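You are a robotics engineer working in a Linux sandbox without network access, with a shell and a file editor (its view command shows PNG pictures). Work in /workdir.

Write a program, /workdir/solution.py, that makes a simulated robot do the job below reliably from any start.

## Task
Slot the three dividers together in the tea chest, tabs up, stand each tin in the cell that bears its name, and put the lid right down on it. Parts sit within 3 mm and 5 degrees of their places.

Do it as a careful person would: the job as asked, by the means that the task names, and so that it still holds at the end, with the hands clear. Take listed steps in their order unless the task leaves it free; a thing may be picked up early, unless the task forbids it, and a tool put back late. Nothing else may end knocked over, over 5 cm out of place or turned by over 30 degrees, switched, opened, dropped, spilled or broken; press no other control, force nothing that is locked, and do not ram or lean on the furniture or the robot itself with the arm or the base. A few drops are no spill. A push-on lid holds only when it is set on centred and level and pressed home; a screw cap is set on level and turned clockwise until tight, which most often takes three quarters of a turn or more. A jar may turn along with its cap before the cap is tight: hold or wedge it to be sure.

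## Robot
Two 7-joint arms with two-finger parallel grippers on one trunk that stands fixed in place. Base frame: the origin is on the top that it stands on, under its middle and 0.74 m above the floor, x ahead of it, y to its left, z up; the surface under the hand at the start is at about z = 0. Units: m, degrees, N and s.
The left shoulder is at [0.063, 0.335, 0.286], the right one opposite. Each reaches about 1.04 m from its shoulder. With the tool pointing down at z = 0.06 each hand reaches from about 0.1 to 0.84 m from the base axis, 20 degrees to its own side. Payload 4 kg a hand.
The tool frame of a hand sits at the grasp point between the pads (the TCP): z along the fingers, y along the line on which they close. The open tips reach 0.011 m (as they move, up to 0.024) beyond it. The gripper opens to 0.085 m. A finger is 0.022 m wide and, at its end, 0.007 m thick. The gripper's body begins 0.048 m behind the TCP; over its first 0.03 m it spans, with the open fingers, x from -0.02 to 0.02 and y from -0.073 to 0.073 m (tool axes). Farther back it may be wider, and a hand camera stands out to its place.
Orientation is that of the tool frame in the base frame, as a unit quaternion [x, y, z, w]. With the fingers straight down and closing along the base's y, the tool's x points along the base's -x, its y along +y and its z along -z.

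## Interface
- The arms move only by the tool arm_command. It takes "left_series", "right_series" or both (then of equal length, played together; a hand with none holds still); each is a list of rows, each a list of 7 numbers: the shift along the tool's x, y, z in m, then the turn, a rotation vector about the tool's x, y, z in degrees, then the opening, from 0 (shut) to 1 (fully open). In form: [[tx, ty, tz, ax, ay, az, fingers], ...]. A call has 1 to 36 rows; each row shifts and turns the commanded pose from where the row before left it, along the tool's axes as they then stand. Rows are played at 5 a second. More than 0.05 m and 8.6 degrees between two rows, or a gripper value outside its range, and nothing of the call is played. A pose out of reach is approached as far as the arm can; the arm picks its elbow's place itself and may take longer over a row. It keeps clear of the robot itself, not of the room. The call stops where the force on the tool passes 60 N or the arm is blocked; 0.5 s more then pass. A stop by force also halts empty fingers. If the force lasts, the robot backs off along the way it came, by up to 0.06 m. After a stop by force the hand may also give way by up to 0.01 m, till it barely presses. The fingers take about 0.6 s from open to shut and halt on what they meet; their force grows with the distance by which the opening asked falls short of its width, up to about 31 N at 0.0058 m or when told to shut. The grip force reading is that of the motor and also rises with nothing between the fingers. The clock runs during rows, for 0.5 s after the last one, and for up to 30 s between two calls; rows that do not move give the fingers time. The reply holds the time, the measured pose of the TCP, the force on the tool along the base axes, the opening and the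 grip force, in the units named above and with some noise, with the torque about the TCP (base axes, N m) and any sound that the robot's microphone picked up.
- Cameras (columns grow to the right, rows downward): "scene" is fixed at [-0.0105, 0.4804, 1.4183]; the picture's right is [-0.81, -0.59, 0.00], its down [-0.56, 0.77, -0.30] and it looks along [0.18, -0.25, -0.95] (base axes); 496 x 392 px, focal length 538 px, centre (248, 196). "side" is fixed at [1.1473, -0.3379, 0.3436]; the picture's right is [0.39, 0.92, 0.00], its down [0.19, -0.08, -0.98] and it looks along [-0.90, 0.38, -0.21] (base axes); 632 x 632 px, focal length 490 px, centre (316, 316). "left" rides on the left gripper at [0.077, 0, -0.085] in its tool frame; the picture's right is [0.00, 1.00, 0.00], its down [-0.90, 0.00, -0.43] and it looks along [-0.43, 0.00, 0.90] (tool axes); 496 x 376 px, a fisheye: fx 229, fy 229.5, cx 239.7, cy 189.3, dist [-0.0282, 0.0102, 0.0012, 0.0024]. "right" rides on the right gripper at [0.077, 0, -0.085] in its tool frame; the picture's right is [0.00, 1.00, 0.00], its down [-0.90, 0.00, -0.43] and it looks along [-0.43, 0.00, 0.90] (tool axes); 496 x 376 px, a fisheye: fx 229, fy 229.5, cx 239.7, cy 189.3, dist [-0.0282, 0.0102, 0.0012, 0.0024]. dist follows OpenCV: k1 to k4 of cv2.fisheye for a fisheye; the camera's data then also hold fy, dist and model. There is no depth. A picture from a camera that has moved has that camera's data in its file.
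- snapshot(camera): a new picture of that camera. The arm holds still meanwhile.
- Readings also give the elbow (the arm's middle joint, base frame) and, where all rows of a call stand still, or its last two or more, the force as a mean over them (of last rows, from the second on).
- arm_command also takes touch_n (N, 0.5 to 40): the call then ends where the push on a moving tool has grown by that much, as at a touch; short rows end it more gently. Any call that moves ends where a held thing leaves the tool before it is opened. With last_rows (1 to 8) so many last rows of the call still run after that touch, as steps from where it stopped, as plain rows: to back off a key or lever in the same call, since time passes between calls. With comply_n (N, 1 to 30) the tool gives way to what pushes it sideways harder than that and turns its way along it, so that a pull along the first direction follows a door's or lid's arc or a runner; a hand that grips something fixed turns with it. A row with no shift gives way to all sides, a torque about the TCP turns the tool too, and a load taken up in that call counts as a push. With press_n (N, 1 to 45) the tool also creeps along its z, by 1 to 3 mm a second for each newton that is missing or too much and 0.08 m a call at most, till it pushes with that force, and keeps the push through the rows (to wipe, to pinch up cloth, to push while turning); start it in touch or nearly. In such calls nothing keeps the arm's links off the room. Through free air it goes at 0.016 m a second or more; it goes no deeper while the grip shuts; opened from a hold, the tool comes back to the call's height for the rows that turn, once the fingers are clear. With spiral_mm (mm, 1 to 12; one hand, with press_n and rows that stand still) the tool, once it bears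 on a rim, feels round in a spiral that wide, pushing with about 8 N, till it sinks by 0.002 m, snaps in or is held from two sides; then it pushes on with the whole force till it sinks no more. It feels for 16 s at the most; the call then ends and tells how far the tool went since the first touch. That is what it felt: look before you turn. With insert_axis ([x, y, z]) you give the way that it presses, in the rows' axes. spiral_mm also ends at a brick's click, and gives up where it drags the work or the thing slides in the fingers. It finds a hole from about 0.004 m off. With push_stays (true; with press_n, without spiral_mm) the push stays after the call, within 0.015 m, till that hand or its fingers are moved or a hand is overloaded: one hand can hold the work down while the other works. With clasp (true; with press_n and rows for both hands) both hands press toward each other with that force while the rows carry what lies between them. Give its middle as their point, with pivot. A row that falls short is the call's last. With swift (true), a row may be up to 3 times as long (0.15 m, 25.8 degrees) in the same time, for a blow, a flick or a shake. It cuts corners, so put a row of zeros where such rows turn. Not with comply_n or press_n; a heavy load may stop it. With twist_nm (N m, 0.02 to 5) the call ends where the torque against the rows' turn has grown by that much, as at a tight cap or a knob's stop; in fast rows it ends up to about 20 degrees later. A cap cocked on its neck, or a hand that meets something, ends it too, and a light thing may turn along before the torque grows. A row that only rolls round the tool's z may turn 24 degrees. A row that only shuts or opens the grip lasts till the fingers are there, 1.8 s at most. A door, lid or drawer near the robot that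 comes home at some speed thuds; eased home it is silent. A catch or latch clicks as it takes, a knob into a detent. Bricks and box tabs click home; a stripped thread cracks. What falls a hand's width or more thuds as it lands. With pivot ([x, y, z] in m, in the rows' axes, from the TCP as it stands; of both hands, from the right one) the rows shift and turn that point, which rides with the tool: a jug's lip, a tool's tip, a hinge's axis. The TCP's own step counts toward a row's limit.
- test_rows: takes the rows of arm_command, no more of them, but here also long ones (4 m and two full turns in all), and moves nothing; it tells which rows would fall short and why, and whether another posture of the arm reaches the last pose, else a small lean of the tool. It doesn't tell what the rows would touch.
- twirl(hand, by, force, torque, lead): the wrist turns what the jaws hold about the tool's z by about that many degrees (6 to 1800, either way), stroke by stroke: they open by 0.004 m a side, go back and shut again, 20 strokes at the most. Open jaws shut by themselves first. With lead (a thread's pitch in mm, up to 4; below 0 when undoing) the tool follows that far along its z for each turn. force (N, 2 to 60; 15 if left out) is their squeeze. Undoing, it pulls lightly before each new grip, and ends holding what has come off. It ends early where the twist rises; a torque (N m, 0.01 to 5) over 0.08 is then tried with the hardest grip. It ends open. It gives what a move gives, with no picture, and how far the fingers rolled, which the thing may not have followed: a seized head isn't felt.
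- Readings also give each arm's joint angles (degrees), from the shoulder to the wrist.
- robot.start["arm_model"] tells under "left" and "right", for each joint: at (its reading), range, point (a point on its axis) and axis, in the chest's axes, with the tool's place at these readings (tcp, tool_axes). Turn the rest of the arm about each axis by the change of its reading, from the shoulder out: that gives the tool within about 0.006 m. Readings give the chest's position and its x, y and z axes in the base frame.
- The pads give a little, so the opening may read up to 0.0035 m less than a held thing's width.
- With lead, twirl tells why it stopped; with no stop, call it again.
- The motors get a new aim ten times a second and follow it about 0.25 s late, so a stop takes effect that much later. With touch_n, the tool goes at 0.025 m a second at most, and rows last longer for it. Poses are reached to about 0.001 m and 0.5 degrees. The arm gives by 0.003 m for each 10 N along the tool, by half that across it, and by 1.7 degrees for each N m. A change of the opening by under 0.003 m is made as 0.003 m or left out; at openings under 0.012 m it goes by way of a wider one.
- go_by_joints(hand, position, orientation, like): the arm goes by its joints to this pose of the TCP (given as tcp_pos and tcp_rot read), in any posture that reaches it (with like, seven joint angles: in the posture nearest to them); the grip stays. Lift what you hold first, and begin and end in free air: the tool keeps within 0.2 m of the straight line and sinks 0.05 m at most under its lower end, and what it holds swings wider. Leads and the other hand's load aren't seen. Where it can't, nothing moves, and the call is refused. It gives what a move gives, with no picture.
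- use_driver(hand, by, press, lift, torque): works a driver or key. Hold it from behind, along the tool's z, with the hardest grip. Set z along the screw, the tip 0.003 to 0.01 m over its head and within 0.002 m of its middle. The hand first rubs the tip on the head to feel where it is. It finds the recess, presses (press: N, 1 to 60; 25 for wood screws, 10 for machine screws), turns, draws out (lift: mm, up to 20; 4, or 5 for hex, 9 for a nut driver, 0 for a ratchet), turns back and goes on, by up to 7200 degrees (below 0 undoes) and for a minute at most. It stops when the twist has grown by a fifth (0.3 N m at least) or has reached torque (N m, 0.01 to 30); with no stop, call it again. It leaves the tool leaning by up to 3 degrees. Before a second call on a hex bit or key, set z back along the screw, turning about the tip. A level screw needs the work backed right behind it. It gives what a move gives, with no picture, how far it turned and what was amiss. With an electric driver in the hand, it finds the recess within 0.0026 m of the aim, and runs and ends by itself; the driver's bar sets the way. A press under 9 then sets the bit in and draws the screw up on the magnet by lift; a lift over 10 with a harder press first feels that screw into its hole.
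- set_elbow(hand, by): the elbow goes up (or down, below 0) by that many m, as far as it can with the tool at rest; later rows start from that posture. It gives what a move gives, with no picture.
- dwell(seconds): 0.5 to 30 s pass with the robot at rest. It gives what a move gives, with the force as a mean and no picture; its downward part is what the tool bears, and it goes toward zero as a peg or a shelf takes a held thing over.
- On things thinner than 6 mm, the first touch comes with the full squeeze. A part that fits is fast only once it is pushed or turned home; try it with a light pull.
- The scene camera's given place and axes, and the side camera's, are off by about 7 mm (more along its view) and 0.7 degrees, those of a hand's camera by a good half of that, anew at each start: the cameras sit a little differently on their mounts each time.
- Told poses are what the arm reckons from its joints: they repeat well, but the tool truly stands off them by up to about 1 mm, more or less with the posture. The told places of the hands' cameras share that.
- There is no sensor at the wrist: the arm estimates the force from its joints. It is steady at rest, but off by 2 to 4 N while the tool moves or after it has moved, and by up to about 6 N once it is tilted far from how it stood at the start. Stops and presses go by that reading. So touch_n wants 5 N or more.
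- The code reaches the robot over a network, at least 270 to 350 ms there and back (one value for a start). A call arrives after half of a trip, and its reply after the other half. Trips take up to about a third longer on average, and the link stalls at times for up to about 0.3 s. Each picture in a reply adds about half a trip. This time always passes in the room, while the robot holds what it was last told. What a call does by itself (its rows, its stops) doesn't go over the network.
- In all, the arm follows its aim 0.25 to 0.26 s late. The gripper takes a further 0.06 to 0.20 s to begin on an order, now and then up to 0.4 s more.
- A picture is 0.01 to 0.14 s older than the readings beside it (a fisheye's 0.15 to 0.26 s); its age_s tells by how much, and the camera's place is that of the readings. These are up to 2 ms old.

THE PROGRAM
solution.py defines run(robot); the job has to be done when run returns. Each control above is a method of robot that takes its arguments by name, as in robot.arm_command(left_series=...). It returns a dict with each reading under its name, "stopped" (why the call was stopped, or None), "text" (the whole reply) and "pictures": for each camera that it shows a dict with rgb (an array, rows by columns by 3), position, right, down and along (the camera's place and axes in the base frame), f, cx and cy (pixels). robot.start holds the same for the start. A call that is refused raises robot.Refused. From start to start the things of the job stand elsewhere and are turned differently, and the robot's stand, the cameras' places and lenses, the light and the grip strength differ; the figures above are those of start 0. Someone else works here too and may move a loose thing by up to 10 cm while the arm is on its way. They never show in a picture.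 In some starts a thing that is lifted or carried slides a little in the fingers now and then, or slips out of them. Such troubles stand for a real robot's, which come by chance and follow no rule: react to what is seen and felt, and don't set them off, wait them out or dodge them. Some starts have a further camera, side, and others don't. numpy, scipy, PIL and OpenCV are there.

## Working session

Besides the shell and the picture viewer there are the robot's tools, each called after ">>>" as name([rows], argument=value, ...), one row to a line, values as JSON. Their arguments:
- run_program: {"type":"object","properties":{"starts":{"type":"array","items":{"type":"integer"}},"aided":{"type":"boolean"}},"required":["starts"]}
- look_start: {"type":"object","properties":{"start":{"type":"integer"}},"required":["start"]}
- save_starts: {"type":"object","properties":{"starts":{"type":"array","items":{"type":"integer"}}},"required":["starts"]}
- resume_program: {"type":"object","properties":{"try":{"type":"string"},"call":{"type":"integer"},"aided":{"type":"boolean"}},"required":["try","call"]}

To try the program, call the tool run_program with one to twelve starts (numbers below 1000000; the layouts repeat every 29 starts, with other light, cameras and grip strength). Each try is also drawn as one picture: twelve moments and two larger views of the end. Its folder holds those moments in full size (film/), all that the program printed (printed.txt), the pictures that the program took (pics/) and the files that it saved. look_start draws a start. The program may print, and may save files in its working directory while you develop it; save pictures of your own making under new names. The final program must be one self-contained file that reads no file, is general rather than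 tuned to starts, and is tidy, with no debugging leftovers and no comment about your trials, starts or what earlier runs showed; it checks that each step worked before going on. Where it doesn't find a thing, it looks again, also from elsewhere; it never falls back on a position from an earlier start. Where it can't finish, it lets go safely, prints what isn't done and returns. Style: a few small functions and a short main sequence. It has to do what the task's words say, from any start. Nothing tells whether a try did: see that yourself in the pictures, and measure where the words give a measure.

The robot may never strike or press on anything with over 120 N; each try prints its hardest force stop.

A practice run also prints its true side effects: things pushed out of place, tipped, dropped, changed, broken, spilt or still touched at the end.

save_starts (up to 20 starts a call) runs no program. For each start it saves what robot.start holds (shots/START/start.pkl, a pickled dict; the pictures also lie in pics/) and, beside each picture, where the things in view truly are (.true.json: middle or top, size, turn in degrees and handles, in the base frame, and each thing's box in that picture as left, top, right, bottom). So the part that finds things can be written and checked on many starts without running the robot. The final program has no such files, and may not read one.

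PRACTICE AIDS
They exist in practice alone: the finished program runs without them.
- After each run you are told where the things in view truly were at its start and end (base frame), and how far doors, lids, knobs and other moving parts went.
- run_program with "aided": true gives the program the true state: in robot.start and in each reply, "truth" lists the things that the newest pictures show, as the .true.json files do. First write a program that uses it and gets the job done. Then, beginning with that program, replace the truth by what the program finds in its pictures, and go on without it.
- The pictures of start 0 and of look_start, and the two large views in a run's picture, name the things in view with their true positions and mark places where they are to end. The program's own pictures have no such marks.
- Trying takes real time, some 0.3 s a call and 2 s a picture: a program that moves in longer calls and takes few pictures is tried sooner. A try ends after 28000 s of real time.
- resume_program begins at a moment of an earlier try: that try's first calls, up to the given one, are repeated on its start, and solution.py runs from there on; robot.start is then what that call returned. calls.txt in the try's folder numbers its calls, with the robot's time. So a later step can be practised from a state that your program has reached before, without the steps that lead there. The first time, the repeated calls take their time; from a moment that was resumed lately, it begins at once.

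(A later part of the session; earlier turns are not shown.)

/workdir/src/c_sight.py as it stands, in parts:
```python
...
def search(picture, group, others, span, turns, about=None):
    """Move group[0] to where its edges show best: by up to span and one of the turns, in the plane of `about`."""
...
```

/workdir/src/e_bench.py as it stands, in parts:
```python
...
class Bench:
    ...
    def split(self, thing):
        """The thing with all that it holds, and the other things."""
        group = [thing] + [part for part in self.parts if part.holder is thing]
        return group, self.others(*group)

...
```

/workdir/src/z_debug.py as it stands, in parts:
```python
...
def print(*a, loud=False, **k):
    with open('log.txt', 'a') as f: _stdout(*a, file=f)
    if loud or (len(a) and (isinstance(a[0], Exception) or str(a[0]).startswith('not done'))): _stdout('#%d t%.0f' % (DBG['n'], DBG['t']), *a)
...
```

```bash
cd /workdir; grep -E "measure (lemon|mint) tin 0\.(0|4|5|6)" runs/01[0-5]_*/log.txt | cut -c6-150; grep -E "find .* tin" runs/01[0-5]_*/log.txt | python -c "
import sys,re,numpy as np
n=0
for l in sys.stdin:
    m=re.search(r'find (.*) tin \[(.*?)\] true \[(.*?)\] z\S+ yaw (\S+)',l)
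    if not m:
        if 'None' in l: print(l[5:70].strip())
        continue
    e=np.array(m[2].split(),float); t=np.array(m[3].split(),float); dy=(e[5]-float(m[4])+90)%180-90; n+=1
    if np.hypot(*(e[:2]-t))>5 or abs(dy)>6: print(l[5:16],m[1],(e[:2]-t).round(),round(dy))
print(n)"
```

```text
010_start0/log.txt:    measure mint tin 0.49 [ -9.84 584.73  -0.18   0.06  -0.04  95.91] true [ 70. 437.] z0 yaw -166.0 tilt 0 (0.2s)
010_start0/log.txt:    measure mint tin 0.41 [ -6.86 624.68  -0.2   -0.05  -0.02  51.26] true [ 70. 437.] z0 yaw -166.0 tilt 0 (0.2s)
010_start0/log.txt:    measure mint tin 0.41 [ 31.61 591.08  -0.11   0.06  -0.05  96.92] true [ 70. 437.] z0 yaw -166.0 tilt 0 (0.2s)
010_start0/log.txt:    measure mint tin 0.48 [-16.59 627.19   0.06  -0.03   0.01  49.55] true [ 70. 437.] z0 yaw -166.0 tilt 0 (0.2s)
010_start0/log.txt:    measure mint tin 0.00 [ 72.89 438.43  -0.02  -0.06   0.21  23.24] true [ 70. 437.] z0 yaw -166.0 tilt 0 (0.1s)
010_start14/log.txt:    measure mint tin 0.53 [  36.81  529.88   -0.13   -0.04    0.08 -158.76] true [136. 390.] z0 yaw 81.0 tilt 0 (0.2s)
010_start3/log.txt:    measure mint tin 0.56 [ 667.52 -569.95    0.13    0.02    0.02   99.72] true [ 468. -450.] z0 yaw 123.0 tilt 0 (0.2s)
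010_start5/log.txt:    measure lemon tin 0.66 [338.3  265.7   -0.06   0.07   0.02 117.33] true [485.  39.] z0 yaw -44.0 tilt 0 (0.2s)
010_start5/log.txt:    measure lemon tin 0.69 [486.39  40.56  -1.39  -0.07   0.01 138.02] true [485.  39.] z0 yaw -44.0 tilt 0 (0.1s)
011_start0/log.txt:    measure lemon tin 0.68 [448.86 256.11   0.65   0.06   0.02   4.06] true [447. 256.] z0 yaw -176.0 tilt 0 (0.1s)
011_start0/log.txt:    measure lemon tin 0.65 [411.68 155.01   0.96  -0.04  -0.03 147.74] true [411. 157.] z0 yaw 147.0 tilt 0 (0.1s)
011_start0/log.txt:    measure mint tin 0.46 [ 77.14 446.82   0.19  -0.06   0.01 102.12] true [ 70. 437.] z0 yaw -166.0 tilt 0 (0.1s)
014_start6/log.txt:    measure lemon tin 0.63 [316.46 163.68  -0.57   0.05  -0.01 105.99] true [320. 174.] z0 yaw 16.0 tilt 0 (0.1s)
015_start10/log.txt:    measure lemon tin 0.55 [372.85  53.87  -0.13   0.    -0.05  48.07] true [373.  55.] z0 yaw 48.0 tilt 0 (0.1s)
015_start10/log.txt:    measure mint tin 0.59 [159.62 391.65   0.07   0.11  -0.05  67.27] true [161. 392.] z0 yaw 67.0 tilt 0 (0.1s)
015_start12/log.txt:    measure lemon tin 0.05 [246.98 227.83   0.04  -0.     0.   123.34] true [196. 230.] z0 yaw -49.0 tilt 0 (0.2s)
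010_start0/log.txt:    find lemon tin None [447.04 255.65  -0.35
010_start0/log.txt:    find rooibos tin None [187.12 280.22   0.4
010_start0/log.txt:    find breakfast tin None [409.89 481.76  -0
010_start0/log.txt:    find mint tin None [ 70.45 436.26   0.05
010_start0/log.txt:    find assam tin None [364.62 367.93  -0.39
010_start0/log.txt:    find earl grey tin None [125.44 123.28  -0
010_start0/log.txt:    find rooibos tin None [187.35 280.19  -0.0
010_start0/log.txt:    find rooibos tin None [187.16 279.92  -0.1
010_start0/log.txt:    find breakfast tin None [692.71 590.55   0
010_start14/log.txt:    find lemon tin None [292.43 175.95   0.39
010_start14/log.txt:    find rooibos tin None [181.83 292.77   0.
010_start14/log.txt:    find breakfast tin None [419.55 432.14  -
010_start14/log.txt:    find mint tin None [136.03 391.57  -0.22
010_start14/log.txt:    find assam tin None [458.29 196.38  -0.36
010_start14/log.txt:    find earl grey tin None [160.95 108.33  -
010_start3/log.txt:    find lemon tin None [ 191.75 -251.57    0.
010_start3/log.txt:    find rooibos tin None [ 552.86 -293.83   -
010_start3/log.txt:    find breakfast tin None [ 247.54 -415.83
010_start3/log.txt:    find mint tin None [ 468.46 -452.28   -0.4
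010_start3/log.txt:    find assam tin None [ 282.38 -268.1    -0.
010_start3/log.txt:    find earl grey tin None [ 459.59 -228.23
010_start3/log.txt:    find lemon tin None [ 189.78 -250.85    0.
010_start3/log.txt:    find rooibos tin None [ 552.79 -293.59   -
010_start3/log.txt:    find breakfast tin None [ 246.13 -417.52
010_start3/log.txt:    find mint tin None [ 468.53 -452.29   -0.2
010_start3/log.txt:    find assam tin None [ 281.88 -267.72   -0.
010_start3/log.txt:    find earl grey tin None [ 459.27 -228.41
010_start3/log.txt:    find lemon tin None [ 190.92 -250.46    0.
010_start3/log.txt:    find rooibos tin None [ 552.57 -293.92   -
010_start3/log.txt:    find breakfast tin None [ 247.5  -416.05
010_start3/log.txt:    find mint tin None [ 468.37 -452.2    -0.6
010_start3/log.txt:    find assam tin None [ 282.13 -268.02   -0.
010_start3/log.txt:    find earl grey tin None [ 459.23 -228.19
010_start5/log.txt:    find lemon tin None [487.06  39.59  -0.37
010_start5/log.txt:    find rooibos tin None [367.16 184.9    0.1
010_start5/log.txt:    find breakfast tin None [-23.36  -6.63  -0
010_start5/log.txt:    find mint tin None [348.85 271.39  -0.61
010_start5/log.txt:    find assam tin None [476.13 247.46  -0.84
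010_start5/log.txt:    find earl grey tin None [158.48  98.71  -0
010_start5/log.txt:    find lemon tin None [541.96 164.93  -0.41
010_start5/log.txt:    find rooibos tin None [372.77 185.82  -0.8
011_start0/ assam [-8. -5.] -1
011_start0/ mint [8. 5.] 74
011_start5/log.txt:    find breakfast tin None true [468. 457.] z
011_start5/ lemon [6. 4.] 2
011_start5/ lemon [ 2. -1.] 7
011_start5/log.txt:    find breakfast tin None true [468. 457.] z
012_start0/ assam [-9. -5.] 0
012_start0/ mint [10.  6.] 76
012_start14 lemon [-5.  0.] 0
012_start2/ earl grey [12.  0.] 1
013_start0/ assam [-5. -4.] 0
013_start4/ lemon [ 5. -2.] -1
013_start4/ rooibos [-12.  -7.] 0
013_start6/ lemon [-13.  -1.] -24
013_start6/ breakfast [ -376. -1006.] 4
013_start6/ lemon [-3. -2.] 7
013_start6/ rooibos [-5. -4.] 16
013_start7/ earl grey [1. 2.] -6
013_start7/ mint [-12.   4.] 41
014_start4/ rooibos [-11.  -7.] 0
014_start6/ lemon [-3. -9.] 90
014_start6/log.txt:    find breakfast tin None true [454. 471.] z
015_start10 lemon [-3.  7.] 21
015_start9/ rooibos [6. 7.] 89
375
```

```bash
cd /workdir; ls; ls dev src; wc -l src/*.py; cat dev/build.sh; cat dev/ed.py
```

```text
dev
pics
runs
shots
solution.py
src
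start0
dev:
after.py
base.py
build.sh
cal13.pkl
crop.py
drop.py
drops.py
ed.py
env.py
ev.sh
geo.py
lay.png
lg.sh
lib.py
m1.png
m2.png
m_all.py
m_chest.py
meas.py
mont.py
mot.py
mount13.pkl
o.png
o_left.png
o_right.png
plotlay.py
resume.py
see.py
see_loc.py
src_011
t_cand.py
t_col.py
t_find.py
t_fit.py
t_fit2.py
t_fit3.py
t_grip.py
t_hyp.py
t_loc.py
t_loc0.py
t_plan.py
t_rough.py
t_sel.py
t_slide.py
t_surv.py
t_top.py
t_track.py
tab.py
x_steps.py
x_tol.py

src:
a_geometry.py
b_things.py
c_sight.py
d_arms.py
e_bench.py
f_job.py
z_debug.py
  100 src/a_geometry.py
  240 src/b_things.py
  358 src/c_sight.py
  332 src/d_arms.py
  158 src/e_bench.py
  232 src/f_job.py
   76 src/z_debug.py
 1496 total
#!/bin/sh
cd /workdir
if [ "$1" = final ]; then cat src/[a-y]_*.py > solution.py; else cat src/[a-z]_*.py > solution.py; fi
if [ "$1" = drop ]; then echo "TIPPED, KINDS = $2, '$3'" >> solution.py; cat dev/drop.py >> solution.py; sed -i "s/for _ in range(16):/for _ in range(${4:-4}):/" solution.py; fi
python -c "import ast;ast.parse(open('solution.py').read())" && wc -l solution.py
def sub(f,a,b,n=1):
    s=open('/workdir/src/'+f).read(); assert s.count(a)>=1,(f,a); assert n!=1 or s.count(a)==1,(f,a,s.count(a)); open('/workdir/src/'+f,'w').write(s.replace(a,b))
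def span(f,a,z,b):
    s=open('/workdir/src/'+f).read(); i=s.index(a); j=s.index(z,i) if z else len(s); open('/workdir/src/'+f,'w').write(s[:i]+b+s[j:])
```

```bash
cd /workdir; cat src/a_geometry.py src/b_things.py
```

```text
"""Slot the dividers into the tea chest, stand the tins in their cells and put the lid on.

Lengths are in mm and angles in degrees; a pose is a 4 x 4 matrix. Every thing is a few painted
boxes. It is found by its colours and then measured by fitting its edges to a hand's picture.
"""
from collections import namedtuple
from contextlib import suppress
from copy import copy
from functools import cached_property
from itertools import product

import cv2
import numpy as np
from numpy.linalg import inv, norm
from scipy.spatial.transform import Rotation


class Trouble(Exception):
    """A step did not work."""


class Blocked(Trouble):
    """A hand has no way to get there."""


class Lost(Trouble):
    """A part is not where it should be."""


# ---------------------------------------------------------------- poses

def pose(shift=(0, 0, 0), turn=(0, 0, 0)):
    matrix = np.eye(4)
    matrix[:3, :3] = Rotation.from_rotvec(np.array(turn, float), degrees=True).as_matrix()
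    matrix[:3, 3] = shift
    return matrix


def upright(x=0, y=0, z=0, yaw=0):
    return pose((x, y, z), (0, 0, yaw))


def raised(place, by):
    return upright(z=by) @ place


def drawn_back(tool, by):
    return tool @ pose((0, 0, -by))


def levelled(place):
    """The pose set flat on the table."""
    return upright(*place[:2, 3], 0, np.degrees(np.arctan2(place[1, 0], place[0, 0])))


def laying_down(place):
    """The least turn that lays a pose on one of its sides."""
    side = max([*place[:3, :3].T, *-place[:3, :3].T], key=lambda axis: axis[2])
    return pose(turn=Rotation.align_vectors([(0, 0, 1)], [side])[0].as_rotvec(degrees=True))


def turned(place, turn, centre):
    return pose(centre) @ turn @ pose(-centre) @ place


def pointing_down(x, y, z, yaw, lean=0):
    """A tool pose; the camera stands out toward yaw, and the wrist leans that way."""
    return upright(x, y, z, yaw) @ pose(turn=(180, 0, 0)) @ pose(turn=(0, -lean, 0))


def step(start, end):
    """Shift and turn from one pose to another, in the axes of the first."""
    change = inv(start) @ end
    return np.r_[change[:3, 3], Rotation.from_matrix(change[:3, :3]).as_rotvec(degrees=True)]


def near(start, end, mm, degrees):
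    change = step(start, end)
    return norm(change[:3]) <= mm and norm(change[3:]) <= degrees


def carry(place, points):
    """The points as placed by a pose, or by each of several poses."""
    if place.ndim == 3:
        return points @ place[:, :3, :3].transpose(0, 2, 1) + place[:, None, :3, 3]
    return points @ place[:3, :3].T + place[:3, 3]


def unit(vectors):
    return vectors / (norm(vectors, axis=-1, keepdims=True) + 1e-12)


def dot(a, b):
    return (a * b).sum(-1)


def wrap(angle):
    return (angle + 180) % 360 - 180


# ---------------------------------------------------------------- the things

# Linear RGB, as a share of the table's. No edge is measured against the first two.
PAINTS = {
    "vague": (0.1, 0.1, 0.1), "brass": (0.55, 0.36, 0.07), "table": (1, 1, 1),
    "walnut": (0.26, 0.15, 0.10), "oak": (0.44, 0.27, 0.14), "maple": (1.0, 0.8, 0.52),
    "mint": (0.16, 0.36, 0.16), "assam": (0.82, 0.16, 0.13), "earl grey": (0.14, 0.28, 0.62),
    "lemon": (0.92, 0.66, 0.15), "rooibos": (1.05, 0.42, 0.14), "breakfast": (0.09, 0.09, 0.10),
}
PAINT = {name: number for number, name in enumerate(PAINTS)}
COLOURS = np.array(list(PAINTS.values()))

Grip = namedtuple("Grip", "tool width worth")  # the tool's pose on a part, what the fingers close on, and how well

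TIP = 24                               # how far the fingers reach beyond the TCP at the most
FLOOR, LEDGE, RIM = 10, 46, 54         # heights in the chest: floor, outer wall and lining
GROOVES = (-57.5, 15.5)                # where the two cross dividers stand
CELLS = {"lemon": (-80, 30.5, 34), "rooibos": (-21, 30.5, 62), "breakfast": (59, 30.5, 76),
         "mint": (-80, -30.5, 34), "assam": (-21, -30.5, 62), "earl grey": (59, -30.5, 76)}


def mirrored(boxes):
    """Boxes (x0, x1, y0, y1, z0, z1, paint) and their mirror images in x and y."""
    return list(dict.fromkeys((*sorted((i * b[0], i * b[1])), *sorted((j * b[2], j * b[3])), *b[4:])
                              for b in boxes for i in (1, -1) for j in (1, -1)))


def ring(outer, inner, bottom, top, paint):
    return mirrored([(-outer[0], outer[0], inner[1], outer[1], bottom, top, paint),
                     (inner[0], outer[0], -outer[1], outer[1], bottom, top, paint)])


def between_slots(half_length, slots):
    ends = [-half_length, *(x + side for x in slots for side in (-3.5, 3.5)), half_length]
    return list(zip(ends[::2], ends[1::2]))


def chest_boxes():
    lining = [(a, b, *y, FLOOR, RIM, "maple") for a, b in between_slots(104, GROOVES)
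              for y in ((58.5, 62.5), (-62.5, -58.5))]
    labels = [(x - length / 2 - 2, x + length / 2 + 2, y - 27, y + 27, FLOOR, FLOOR + 0.3, name)
              for name, (x, y, length) in CELLS.items()]
    return ([(-111, 111, -69.5, 69.5, 0, FLOOR, "walnut")] + lining + labels
            + ring((111, 69.5), (104, 62.5), 0, LEDGE, "walnut")
            + mirrored([(100, 104, 3.5, 62.5, FLOOR, RIM, "maple")]))


def divider_boxes(half_length, slots_below, slots_above, tabs, half_tab):
    spans = [(*x, 0, 20, "maple") for x in between_slots(half_length, slots_below)]
    spans += [(*x, 20, 40, "maple") for x in between_slots(half_length, slots_above)]
    for x in tabs:
        flat = half_tab - 6
        spans += [(x - flat, x + flat, 40, 58, "maple"),
                  (x - half_tab, x - flat, 40, 58, "vague"), (x + flat, x + half_tab, 40, 58, "vague")]
    return [(a, b, -2.5, 2.5, *rest) for a, b, *rest in spans]


def stand_boxes():
    rails = [(-55, 55, y + 3.3, y + 9.8, 6, 22, "oak") for y in (-45, 0, 45)]
    return mirrored([(-55, 55, -65, 65, 0, 6, "oak")] + rails)


def lid_boxes():
    return (ring((111, 69.5), (95, 53.3), 29, 35, "walnut") + ring((111, 69.5), (106, 64.5), 0, 29, "walnut")
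            + [(-16, 16, -69.5, 69.5, 29, 35, "walnut"), (-13, 13, -13, 13, 35, 56, "brass")])


def tin_boxes(name):
    half = CELLS[name][2] / 2
    return [(-half, half, -25, 25, 0, 46, name), (-8, 8, -8, 8, 46, 62, "brass")]


def finger_reach(opening):
    return np.sqrt(57 ** 2 - (opening / 2 - 6) ** 2) - 33


def gripper_boxes(opening):
    inner, tip = opening / 2, finger_reach(opening)
    boxes = mirrored([(-11, 11, inner, inner + 8, tip - 38, tip), (-13, 13, inner, inner + 14, tip - 38, tip - 16),
                      (-15, 15, inner, inner + 32, tip - 60, tip - 34), (-20, 20, inner / 2 + 3, 73, -78, tip - 52),
                      (-20, 20, -73, 73, -78, -50), (-42, 42, -42, 42, -200, -85)])
    camera = 55, 105, -25, 25, -120, -68
    return [(*box, "vague") for box in (*boxes, camera)]


class Thing:
    """Boxes at a pose; a thing that rests in or on a holder moves with it."""

    def __init__(self, name, boxes, rounding=0.7, symmetric=True):
        self.name, self.rounding, self.known_edges = name, rounding, {}
        self.flips = (0, 180) if symmetric else (0,)
        corners = np.array([box[:6] for box in boxes], float)
        self.low, self.high = corners[:, 0::2], corners[:, 1::2]
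        self.paint = np.array([PAINT[box[6]] for box in boxes])
        self.holder = self.local = None

    @property
    def pose(self):
        if self.holder is None:
            return self.local
        return None if self.holder.pose is None else self.holder.pose @ self.local

    def put(self, place, holder=None):
        self.holder = holder
        self.local = place if holder is None else inv(holder.pose) @ place

    def edges(self, spacing):
        """Points along the boxes' edges, each with the normals of the two faces that meet there."""
        if spacing not in self.known_edges:
            found, axes = [], np.eye(3)
            for (low, high), axis, i, j in product(zip(self.low, self.high), range(3), (1, -1), (1, -1)):
                middle, half = (low + high) / 2, (high - low) / 2
                count = int(2 * half[axis] / spacing + 0.5)
                first, second = i * axes[axis - 1], j * axes[axis - 2]
                for along in (np.arange(count) * 2 + 1) / max(count, 1) - 1:
                    found.append((middle + half * (first + second + along * axes[axis]), first, second))
            self.known_edges[spacing] = np.array(found).transpose(1, 0, 2)
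        return self.known_edges[spacing]

    def hit(self, origin, rays):
        """Range and paint of the surface that each ray meets first, and whether it faces up."""
        place = inv(self.pose)
        start, slopes = carry(place, origin), 1 / (rays @ place[:3, :3].T + 1e-12)
        reach, paint, top = np.full(len(rays), np.inf), np.full(len(rays), PAINT["table"]), np.ones(len(rays), bool)
        which = np.arange(len(rays))
        for low, high, hull in (self.low.min(0)[None], self.high.max(0)[None], True), (self.low, self.high, False):
            a, b = (low - start) * slopes[which, None], (high - start) * slopes[which, None]
            enter, leave = np.minimum(a, b), np.maximum(a, b).min(2)
            met = np.where((enter.max(2) <= leave) & ((leave if hull else enter.max(2)) > 0), enter.max(2), np.inf)
            rows = np.nonzero(np.isfinite(met.min(1)))[0]
            which, box = which[rows], met[rows].argmin(1)
        reach[which], paint[which], top[which] = met[rows, box], self.paint[box], enter[rows, box].argmax(1) == 2
        return reach, paint, top

    def gaps(self, points, most):
        """How far each point is from the thing, as far as that is below `most`."""
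        own, gaps = carry(inv(self.pose), points), np.full(len(points), float(most))
        close = ((own > self.low.min(0) - most) & (own < self.high.max(0) + most)).all(1)
        own = own[close, None]
        gaps[close] = norm(np.maximum(np.maximum(self.low - own, own - self.high), 0), axis=2).min(1, initial=most)
        return gaps


class Part(Thing):
    """A thing that goes into the chest or onto it.

    home: its pose there. entry: its poses on the way in, from home. grips: those with which it can
    go in. rough_grips: those for picking it up where it has fallen over.
    """

    def __init__(self, name, boxes, home, entry, grips, rough_grips=(), **looks):
        super().__init__(name, boxes, **looks)
        self.home, self.entry, self.grips, self.rough_grips = home, entry, grips, rough_grips
        self.kind, self.lost_at, self.missed_at = name.split()[-1], None, []

    @cached_property
    def inside(self):
        """Random points in the part, most of them near its surface, and their paints."""
        dice, sizes = np.random.default_rng(0), np.prod(self.high - self.low, axis=1) ** 0.5 * (self.paint != PAINT["vague"])
        box = dice.choice(len(sizes), 200, p=sizes / sizes.sum())
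        return self.low[box] + 1 + dice.beta(0.5, 0.5, (200, 3)) * (self.high - self.low - 2)[box], self.paint[box]

    def lose(self, how):
        """From now on the part may lie in any way, somewhere near its last place."""
        self.lost_at = self.pose
        self.put(None)
        return Lost(f"the {self.name} {how}")


def grips_from_above(spots, height, width, yaws, leans):
    """Grips with the fingers around a spot and their lowest corner at that height."""
    return [Grip(drawn_back(pointing_down(x, 0, height + dot(abs(upright(yaw=lean)[0, :2]), (7, 11)), yaw, lean), TIP - 7), width, 1)
            for x, yaw, lean in product(spots, yaws, leans)]


def grips_around(places, width, leans, depths, worth=1):
    """Grips that close along the y of a place; depths maps how far beyond it the fingertips go to its worth."""
    return [Grip(drawn_back(place @ pointing_down(0, 0, 0, yaw, lean), finger_reach(width) - depth), width, worth * depths[depth])
            for place, depth, yaw, lean in product(places, depths, (0, 180), leans)]


def make_divider(name, half_length, layout, home, spots, edge_spots, **looks):
    """A divider goes in with one end low, which slides to its wall before the other end follows."""
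    pitch = (0, -np.degrees(2.5 / half_length), 0)
    entry = [pose((1.6, 0, 50), pitch), pose((1.6, 0, 36), pitch), pose((-1, 0, 36), pitch), pose((-0.5, 0, 31))]
    rough, rolls = [], np.add.outer((0, 180), (0, 20, -20, 40, -40)).ravel()
    for x in edge_spots:
        height = 58 if x in layout[2] else 40
        leaves_room = max(abs(x - spot) for spot in spots) > 50
        rough += grips_around([pose((x, 0, height / 2), (90, 0, 0))], height, rolls, {8: 1, 1.7: 0.8, -0.5: 0.05}, 1 if leaves_room else 0.5)
        rough += grips_around([upright(x, 0, z) for z in (12, height - 12)], 5, range(0, 360, 30), {3: 0.5})
    return Part(name + " divider", divider_boxes(half_length, *layout), home, entry,
                grips_from_above(spots, 30, 5, (0, 180), (0, 12, -12)), rough, **looks)


def knob_grips(height, width):
    return grips_from_above([0], height + 2, width, range(0, 360, 15), (0, 10, -10, 20, -20, 30, -30, 38, -38))


def make_tin(name, x, y, length):
    rough = []
    for yaw, width in (0, 50), (90, length):
        rough += grips_around([upright(z=20, yaw=yaw)], width, range(75, 286, 15), {6: 1, -8: 0.6})
        rough += grips_around([upright(z=59, yaw=yaw)], 16, (60, 75, 90, -90, -75, -60), {7: 0.3})
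    return Part(name + " tin", tin_boxes(name), upright(x, y, FLOOR), [upright(z=66)], knob_grips(46, 16), rough, rounding=2.5)


def make_parts():
    """The parts in the order in which they go in: slots that open upward have to be there first."""
    across = [upright(x, 0, FLOOR, 90) for x in GROOVES]
    return [make_divider("twin tab", 62, ([], [0], [-30, 30], 15), across[0], (-28, 28), (30, -30, 0, 58, -58)),
            make_divider("long", 103.5, (GROOVES[:1], GROOVES[1:], [-21], 20), upright(z=FLOOR), [-17],
                         (35, 60, -75, 90, -92, -21), symmetric=False),
            make_divider("middle tab", 62, ([0], [], [0], 20), across[1], (-21, 21), (36, -36, 52, -52, 0)),
            *(make_tin(name, *cell) for name, cell in CELLS.items()),
            Part("lid", lid_boxes(), upright(z=LEDGE), [upright(z=18)], knob_grips(35, 26))]


def gripper(opening, tool):
    fingers = Thing("gripper", gripper_boxes(opening))
    fingers.put(tool)
    return fingers


def gaps_to(things, points, most):
    return np.min([thing.gaps(points, most) for thing in things], axis=0)


def heights(things, points):
    """The height of the table, or of what stands on it, at each of the points."""
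    eye = np.r_[points[0, :2], 1e6]
    return (eye[2] - first_hit(things, eye, unit(points - eye))[0]).clip(0)


def first_hit(things, origin, rays):
    hits = np.array([thing.hit(origin, rays) for thing in things], float)
    reach, paint, top = hits[hits[:, 0].argmin(0), :, np.arange(len(rays))].T
    return reach, paint.astype(int), top > 0
```

```bash
cd /workdir; cat src/c_sight.py
```

```text
# ---------------------------------------------------------------- sight

CAMERA_IN_TOOL = pose((77, 0, -85), (0, -25.41, 0)) @ pose(turn=(0, 0, 90))


def likeness(light, colour):
    """How much each pixel looks like the colour, in any shade."""
    seen, own = np.log(light + 0.02), np.log(np.float32(colour) + 0.02)
    shade = (seen - own).mean(-1)
    off, hue = seen - own - shade[..., None], own - own.mean()
    along = dot(off, unit(hue))
    return np.exp(-0.5 * ((shade / 0.45) ** 2 + (along / (0.08 + 0.3 * norm(hue))) ** 2
                          + (dot(off, off) - along ** 2) / (0.07 + 0.05 * norm(hue)) ** 2))


class Picture:
    """A picture in linear light with the table white, and the camera that took it."""

    def __init__(self, shot, hand):
        self.told = pose(1000 * np.asarray(shot["position"]))
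        self.told[:3, :3] = Rotation.from_matrix(np.transpose([shot["right"], shot["down"], shot["along"]])).as_matrix()
        self.focal = np.array([shot["f"], shot["fy"]])
        self.centre, self.dist = np.array([shot["cx"], shot["cy"]]), shot["dist"]
        light = ((np.asarray(shot["rgb"], np.float32)[..., :3] / 255 + 0.055) / 1.055) ** 2.4
        grey = light.min(2)
        low, high = np.percentile(grey, (70, 90))
        self.light = light / light[(grey >= low) & (grey <= high)].mean(0)
        self.hand, self.tool = hand, self.told @ inv(CAMERA_IN_TOOL)
        self.fingers = [gripper(hand.width, self.tool), gripper(hand.other.width, hand.other.pose)]
        self.loads = [copy(each.load) for each in (hand, hand.other) if each.load]
        for load in self.loads:
            load.put(load.pose)

    @property
    def camera(self):
        return self.told @ self.hand.mount

    def radius(self, angle):
        return angle * np.polyval([*self.dist[::-1], 1], angle ** 2)

    def project(self, points, camera=None):
        seen = carry(inv(self.camera if camera is None else camera), points)
        angle = np.arctan2(norm(seen[..., :2], axis=-1), seen[..., 2])
        return unit(seen[..., :2]) * self.radius(angle)[..., None] * self.focal + self.centre

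    def rays(self, pixels):
        flat, angles = (pixels - self.centre) / self.focal, np.linspace(0, 1.4, 1000)
        angle = np.interp(norm(flat, axis=-1), self.radius(angles), angles)[:, None]
        return np.hstack([unit(flat) * np.sin(angle), np.cos(angle)]) @ self.camera[:3, :3].T

    def shows(self, pixels):
        inside = ((pixels > 4) & (pixels < np.array(self.light.shape[1::-1]) - 5)).all(-1)
        return inside & (norm(pixels - self.centre, axis=-1) < 232)

    def clearness(self, points):
        """How well the points show: large, from above and not behind a gripper or its load."""
        eye = self.camera[:3, 3]
        worth = self.shows(self.project(points)) * unit(points - eye)[..., 2] ** 4 * self.focal[0] / norm(points - eye, axis=-1)
        for cover in self.fingers + self.loads:
            worth[worth > 0] *= np.isinf(cover.hit(eye, points[worth > 0] - eye)[0])
        return worth

    @cached_property
    def paints(self):
        """How likely each coarse pixel is to show each paint; the tins may glare."""
        light = cv2.GaussianBlur(self.light, (3, 3), 0.7)[::2, ::2].reshape(-1, 3)
        alike = np.stack([likeness(light, colour) * (name != "vague") for name, colour in PAINTS.items()], -1)
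        for name in CELLS:
            alike[:, PAINT[name]] += 0.4 * likeness(light, np.add(PAINTS[name], 0.22))
        return (alike / (alike[:, PAINT["table"]:].sum(1, keepdims=True) + 0.02)).clip(max=1)

    @cached_property
    def coarse(self):
        """Every other pixel of every other row."""
        return np.stack(np.meshgrid(*(np.arange(0, size, 2) for size in self.light.shape[1::-1])), -1)

    def coarse_index(self, pixels):
        return np.ravel_multi_index(np.round(pixels / 2).astype(int).T[::-1], self.coarse.shape[:2], mode="clip")

    @cached_property
    def detail(self):
        """The picture's fine contrast, which does not depend on the lighting."""
        grey = np.log(self.light.mean(2) + 0.02)
        return np.tanh((cv2.GaussianBlur(grey, None, 1) - cv2.GaussianBlur(grey, None, 2.5)) / 0.08)

    def sample(self, pixels):
        flat = pixels.reshape(len(pixels), -1, 2).astype(np.float32)
        return cv2.remap(self.light, flat, None, cv2.INTER_CUBIC).clip(0).reshape(*pixels.shape[:-1], 3)


def clearest(pictures, thing):
    return max(pictures, key=lambda picture: picture.clearness(carry(thing.pose, thing.edges(25)[0])).mean())


def outline(picture, group, others, spacing=4):
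    """Where the group's edges should show: points, the way across them and the change of colour."""
    eye, points, lines = picture.camera[:3, 3], [], []
    for thing in group:
        corner, first, second = thing.edges(spacing)
        line = np.cross(first, second)
        across = unit(np.cross(line, corner - carry(inv(thing.pose), eye)))
        across *= np.sign(dot(across, first + second))[:, None]
        against_background = dot(across, first) * dot(across, second) > 0
        bulge = np.where(against_background[:, None], across, unit(first + second))
        rounding = thing.rounding * (abs(corner[:, 2:] - FLOOR) > 0.5)
        points.append(carry(thing.pose, corner + rounding * (bulge - first - second)))
        lines.append(carry(thing.pose, corner + line) - carry(thing.pose, corner))
        points[-1] = np.stack([points[-1], carry(thing.pose, corner)])
    (points, corners), lines = np.hstack(points), np.vstack(lines)
    pixels, distance = picture.project(corners), norm(corners - eye, axis=1)
    tangent = picture.project(corners + lines) - pixels
    everything = group + others + picture.fingers
    keep = picture.shows(pixels) & (norm(tangent, axis=1) * distance > 0.3 * picture.focal[0])
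    keep[keep] = first_hit(everything, eye, unit(corners[keep] - eye))[0] > distance[keep] - 0.5
    points, pixels, normal = points[keep], pixels[keep], unit(tangent[keep])[:, ::-1] * (1, -1)
    beside = pixels + np.array([-2.5, -0.3, 0.3, 2.5])[:, None, None] * normal
    _, paint, top = first_hit(everything, eye, picture.rays(beside.reshape(-1, 2)))
    shade = np.where(top, 1, 0.5) if group[0].pose[2, 2] > 0.99 else np.ones(len(top))
    tone = np.sqrt(COLOURS[paint] * np.where(paint >= PAINT["mint"], 0.75, shade)[:, None]).reshape(4, -1, 3)
    change = tone[2] - tone[1]
    keep = ((paint.reshape(4, -1) >= PAINT["table"]).all(0) & (norm(change, axis=1) > 0.15)
            & (tone[0] == tone[1]).all(1) & (tone[2] == tone[3]).all(1))
    return points[keep], normal[keep], unit(change[keep])


def find_edges(picture, points, normal, change, reach):
    """The edge of the right colours within reach of each point: its pixel, and whether there is one."""
    offsets = np.arange(-reach - 1.25, reach + 1.3, 0.25)
    pixels, tangent = picture.project(points), normal[:, ::-1] * (1, -1)
    light = picture.sample(pixels[:, None, None] + offsets[:, None, None] * normal[:, None, None]
                           + np.arange(-2, 3)[:, None] * tangent[:, None, None]).mean(2)
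    rise, offsets = light[:, 8:] - light[:, :-8], offsets[4:-4]
    tone = np.sqrt((light[:, 8:] + light[:, :-8]).mean(1, keepdims=True) / 2 + 0.01)
    slope = dot(rise / tone, change[:, None])
    before, peak, after = slope[:, :-2], slope[:, 1:-1], slope[:, 2:]
    merit = (peak >= before) * (peak > after) * (peak > 0.07) * np.sqrt(abs(peak)) / (1 + (offsets[1:-1] / reach) ** 2)
    best = np.arange(len(points)), merit.argmax(1)
    before, peak, after = before[best], peak[best], after[best]
    offset = offsets[1:-1][best[1]] + 0.125 * (before - after) / np.minimum(before - 2 * peak + after, -1e-9)
    return pixels + offset[:, None] * normal, merit[best] > 0


def fit(pictures, group, others, give, about=None, calibrate=False, reaches=(5, 3, 2)):
    """Move group[0] onto the edges seen, by about `give` (mm, degrees) in the axes of `about`.

    With calibrate the camera's place on the hand is found too. Returns the share of edges that match.
    """
    thing, hand = group[0], pictures[0].hand
    first, mount = thing.pose, hand.mount
    about = first if about is None else about
    give = np.r_[give, [5, 5, 5, 0.6, 0.6, 0.6] if calibrate else np.zeros(6)]
    free, change = np.nonzero(give)[0], np.zeros(12)

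    def moved(change):
        return about @ pose(change[:3], change[3:6]) @ inv(about)

    def misses(change):
        shifted, fix = moved(change), pose(change[6:9], change[9:])
        return np.concatenate([dot(picture.project(carry(shifted, points), camera @ fix) - pixels, normal)
                               for picture, camera, points, pixels, normal in matches])

    cameras = [picture.camera for picture in pictures]
    for reach in reaches:
        matches, expected = [], 0
        for picture, camera in zip(pictures, cameras):
            points, normal, colours = outline(picture, group, others)
            expected += len(points)
            if len(points):
                pixels, seen = find_edges(picture, points, normal, colours, reach)
                matches.append((picture, camera, carry(inv(moved(change)), points[seen]), pixels[seen], normal[seen]))
        if expected < 20:
            return 0.0
        for _ in range(6):
            miss = misses(change)
            slopes = np.transpose([(misses(change + 0.01 * np.eye(12)[i]) - miss) / 0.01 for i in free])
            weighted = slopes.T / (0.4 ** 2 * (1 + (4 * miss / reach) ** 2))
            change[free] -= np.linalg.solve(weighted @ slopes + np.diag(give[free] ** -2.0),
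                                            weighted @ miss + change[free] / give[free] ** 2)
        thing.put(moved(change) @ first, thing.holder)
        if calibrate:
            hand.mount = mount @ pose(change[6:9], change[9:])
    return (abs(misses(change)) < 0.8).sum() / expected


def search(picture, group, others, span, turns, about=None):
    """Move group[0] to where its edges show best: by up to span and one of the turns, in the plane of `about`."""
    thing, first = group[0], group[0].pose
    about = first if about is None else about
    steps = np.arange(-span, span + 1, 2.5)
    shifts = np.array(list(product(steps, steps))) @ about[:3, :2].T
    best = -np.inf, first
    for turn in turns:
        thing.put(about @ upright(yaw=turn) @ inv(about) @ first, thing.holder)
        points, normal, change = outline(picture, group, others, spacing=thing.high.max() / 10)
        if len(points) > 10:
            pixels = picture.project(points + shifts[:, None])
            rise = np.sqrt(picture.sample(pixels + 2.5 * normal)) - np.sqrt(picture.sample(pixels - 2.5 * normal))
            score = (np.clip(dot(rise, change) / 0.3, -0.3, 1) * picture.shows(pixels)).sum(1) / (len(points) + 10)
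            score -= 0.03 * (norm(shifts, axis=1) / (span + 1) + abs(turn) / (max(turns) + 1))
            if score.max() > best[0]:
                best = score.max(), pose(shifts[score.argmax()]) @ thing.pose
    thing.put(best[1], thing.holder)


def sameness(before, now, part):
    """How much a held part looks as it did before in its hand's picture: near 1 unless it has slid."""
    eye, rays = now.camera[:3, 3], now.rays(now.coarse.reshape(-1, 2))
    seen = (part.hit(eye, rays)[0] < first_hit(now.fingers, eye, rays)[0]).reshape(now.coarse.shape[:2])
    inner = cv2.erode(np.uint8(seen & now.shows(now.coarse)), np.ones((3, 3))) > 0
    return unit(before.detail[::2, ::2][inner]) @ unit(now.detail[::2, ::2][inner])


GRID = 4
TABLE = np.stack(np.meshgrid(np.arange(-60, 720, GRID), np.arange(-780, 780, GRID), [0.0], indexing="ij"), -1)[:, :, 0]


def top_view(pictures):
    """How likely each spot of the table is to show each paint, going by the clearest pictures."""
    points = TABLE + (0, 0, 25)
    total, weights = np.zeros((*points.shape[:2], len(PAINTS)), np.float32), np.full(points.shape[:2], 1e-6)
    for picture in pictures:
        weight = picture.clearness(points) ** 2
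        seen = weight > 0
        total[seen] += weight[seen, None] * picture.paints[picture.coarse_index(picture.project(points[seen]))]
        weights += weight
    return total / np.float32(weights[..., None])


def likely_places(view, group, others, count=4):
    """Poses where the group's colours show in a top view, with table around; the best first, with scores."""
    thing = group[0]
    half = int(norm(thing.high.max(0)[:2]) / GRID) + 12
    steps, size = np.arange(-half, half + 1) * GRID, (2 * half + 1,) * 2
    thing.put(np.eye(4))
    reach, paint, _ = first_hit(group, np.array([0, 0, 1e6]), unit(np.array(list(product(steps, steps, [-1e6])))))
    thing.put(None)
    body, paint = np.uint8(np.isfinite(reach)).reshape(size), paint.reshape(size)
    around = cv2.dilate(body, np.ones((15, 15))) - cv2.dilate(body, np.ones((5, 5)))

    def share(mask, number, yaw):
        mask = cv2.warpAffine(np.float32(mask), cv2.getRotationMatrix2D((half, half), float(yaw), 1), size)
        return cv2.filter2D(view[..., number], -1, mask, borderType=cv2.BORDER_CONSTANT)

    masks = {p: (paint == p) / (paint == p).sum() - around / around.sum() for p in set(paint[paint > PAINT["table"]])}
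    yaws = np.arange(0, 360 // len(thing.flips), 9)
    scores = [np.mean([share(mask, p, yaw) for p, mask in masks.items()], axis=0)
              * share(around / around.sum(), PAINT["table"], yaw).clip(max=0.4) / 0.4 for yaw in yaws]
    score, yaw = np.max(scores, axis=0), yaws[np.argmax(scores, axis=0)]
    for other in others:
        own = carry(inv(other.pose), TABLE)[..., :2]
        score[((own > other.low.min(0)[:2] - 12) & (own < other.high.max(0)[:2] + 12)).all(-1)] = 0
    score[norm(TABLE, axis=-1) < 95] = 0
    places = []
    for _ in range(count):
        spot = np.unravel_index(score.argmax(), score.shape)
        places.append((upright(*TABLE[spot], yaw[spot]), score[spot]))
        score[norm(TABLE - TABLE[spot], axis=-1) < 50] = 0
    return places


class Evidence:
    """What a picture shows that the known things do not explain."""

    def __init__(self, picture, known):
        pixels = picture.coarse.reshape(-1, 2)
        self.picture, self.eye, self.rays = picture, picture.camera[:3, 3], picture.rays(pixels)
        self.reach, self.paint, _ = first_hit(known + picture.fingers, self.eye, self.rays)
        self.reach[~picture.shows(pixels) | (self.paint < PAINT["table"])] = 0
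        alike = picture.paints.astype(np.float32)
        alike[:, PAINT["maple"]] += 0.5 * alike[:, PAINT["oak"]]    # maple in the shade
        fits = np.log(alike + 0.05)
        self.gain = fits - np.take_along_axis(fits, self.paint[:, None], 1)

    def at(self, points, paints):
        """How much better each of the paints at each of the points would explain the picture."""
        index = self.picture.coarse_index(self.picture.project(points))
        return self.gain[:, paints][index] * (norm(points - self.eye, axis=1) < self.reach[index])[:, None]

    def of(self, thing):
        """How much better the thing would explain each pixel that it changes."""
        reach, paint, _ = thing.hit(self.eye, self.rays)
        seen = (reach < self.reach) & (paint != self.paint) & (paint != PAINT["vague"])
        return self.gain[seen, paint[seen]]


def climb(places, score, middle, size, dice):
    """Better each of many poses by random shifts, and turns about a point, that grow ever smaller."""
    scores = score(places)
    for reach in np.geomspace(15, 0.7, 120):
        steps = dice.normal(0, reach, (len(places), 6)) * (dice.random((len(places), 6)) < 0.4)
        tries = places.copy()
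        tries[:, :3, :3] = Rotation.from_rotvec(steps[:, 3:] / size).as_matrix() @ places[:, :3, :3]
        tries[:, :3, 3] += steps[:, :3] + (places - tries)[:, :3, :3] @ middle
        new_scores = score(tries)
        better = new_scores > scores
        places[better], scores[better] = tries[better], new_scores[better]
    return places[np.argsort(-scores)]


def likely_poses(views, part, others, last, cell=3):
    """Poses of any kind in which all views show the part's colours: around its last pose, and straight below it."""
    dice, eyes = np.random.default_rng(0), np.array([view.eye for view in views])
    points, (paints, paint) = part.inside[0], np.unique(part.inside[1], return_inverse=True)
    shape, origin, middle = np.array([440, 440, 160]) // cell, np.r_[last[:2, 3] - 220, -cell / 2], points.mean(0)
    cells = origin + cell * np.indices(shape).reshape(3, -1).T
    field = np.stack([view.at(cells, paints) for view in views], -1)
    field[gaps_to(others, cells, 1) == 0] = -1.5
    field[((cells == cells.min(0)) | (cells == cells.max(0))).any(1)] = -3

    def score(places):
        where = np.round((carry(places, points) - origin) / cell).astype(int)
        areas = abs(unit(eyes - places[:, None, :3, 3]) @ places[:, :3, :3]) @ (1 / np.ptp(points, axis=0))
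        weights = areas if part.kind == "divider" else areas / areas.sum(1, keepdims=True)
        return dot(field[np.ravel_multi_index(where.T, shape, mode="clip").T, paint].mean(1), weights)

    hope = np.float64(field[:, np.bincount(paint).argmax()].mean(1)).clip(1e-3) ** 4 / (80 ** 2 + norm(cells - last[:3, 3], axis=1) ** 2)
    around = [upright(*spot, dice.uniform(0, 360)) @ pose(turn=(90 * dice.integers(4), 0, 0))
              @ pose(turn=(0, 90 * dice.integers(4), 0)) @ pose(-middle) for spot in dice.choice(cells, 1500, p=hope / hope.sum())]
    below = [raised(last, -dice.random() * last[2, 3]) for _ in range(100)]
    for starts, count in (around, 10), (below, 2):
        found = []
        for place in climb(np.array(starts), score, middle, points.std(0).max(), dice):
            alike = [near(place @ pose(middle), known @ upright(yaw=flip) @ pose(middle), *limits)
                     for known in found for flip in part.flips for limits in ((10, 20), (50, 180))]
            if not any(alike[0::2]) and sum(alike[1::2]) < 7 * len(part.flips):
                found.append(place)
                yield place
            if len(found) == count:
                break


def locate(pictures, part, others, last):
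    """Find a part that lies in any way near its last pose. Returns how well it shows, and its share of edges."""
    views, inside, body = [Evidence(picture, others) for picture in pictures], part.inside[0], np.array([0, 0, 21])

    def weigh(place, flat):
        if flat:
            place = turned(place, laying_down(place), carry(place, body))
            place = raised(place, (heights(others, carry(place, inside)) - carry(place, inside)[:, 2]).max() + 1)
        part.put(place)
        give = (3, 3, 0, 0, 0, 4) if flat else (3, 3, 3, 4, 4, 4)
        share = fit(pictures, [part], others, give, pose(carry(place, body)), reaches=(7, 5, 3, 2))
        gains, points = np.concatenate([view.of(part) for view in views]), carry(part.pose, inside)
        gaps = gaps_to(others, points, 8)
        belief = np.mean((gaps > 0) & (points[:, 2] > -2)) ** 3 * (1 if flat else 0.8 if gaps.min() < 8 else 0.45)
        merit = gains.sum() * (share + 0.1) * belief / (150 ** 2 + norm(part.pose[:2, 3] - last[:2, 3]) ** 2)
        return merit, gains.sum() / (len(gains) + 300), share, part.pose, flat

    guesses = []
    for place in raised(levelled(last), 6), *likely_poses(views, part, others, last):
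        guesses += [weigh(place, False), weigh(part.pose, True)]
    *_, place, flat = max(guesses, key=lambda guess: guess[0])
    guesses += [weigh(place @ turned(np.eye(4), pose(turn=turn), body), flat) for turn in 180 * np.eye(3)]
    _, gain, share, place, _ = max(guesses, key=lambda guess: guess[0])
    part.put(place)
    return gain, share
```

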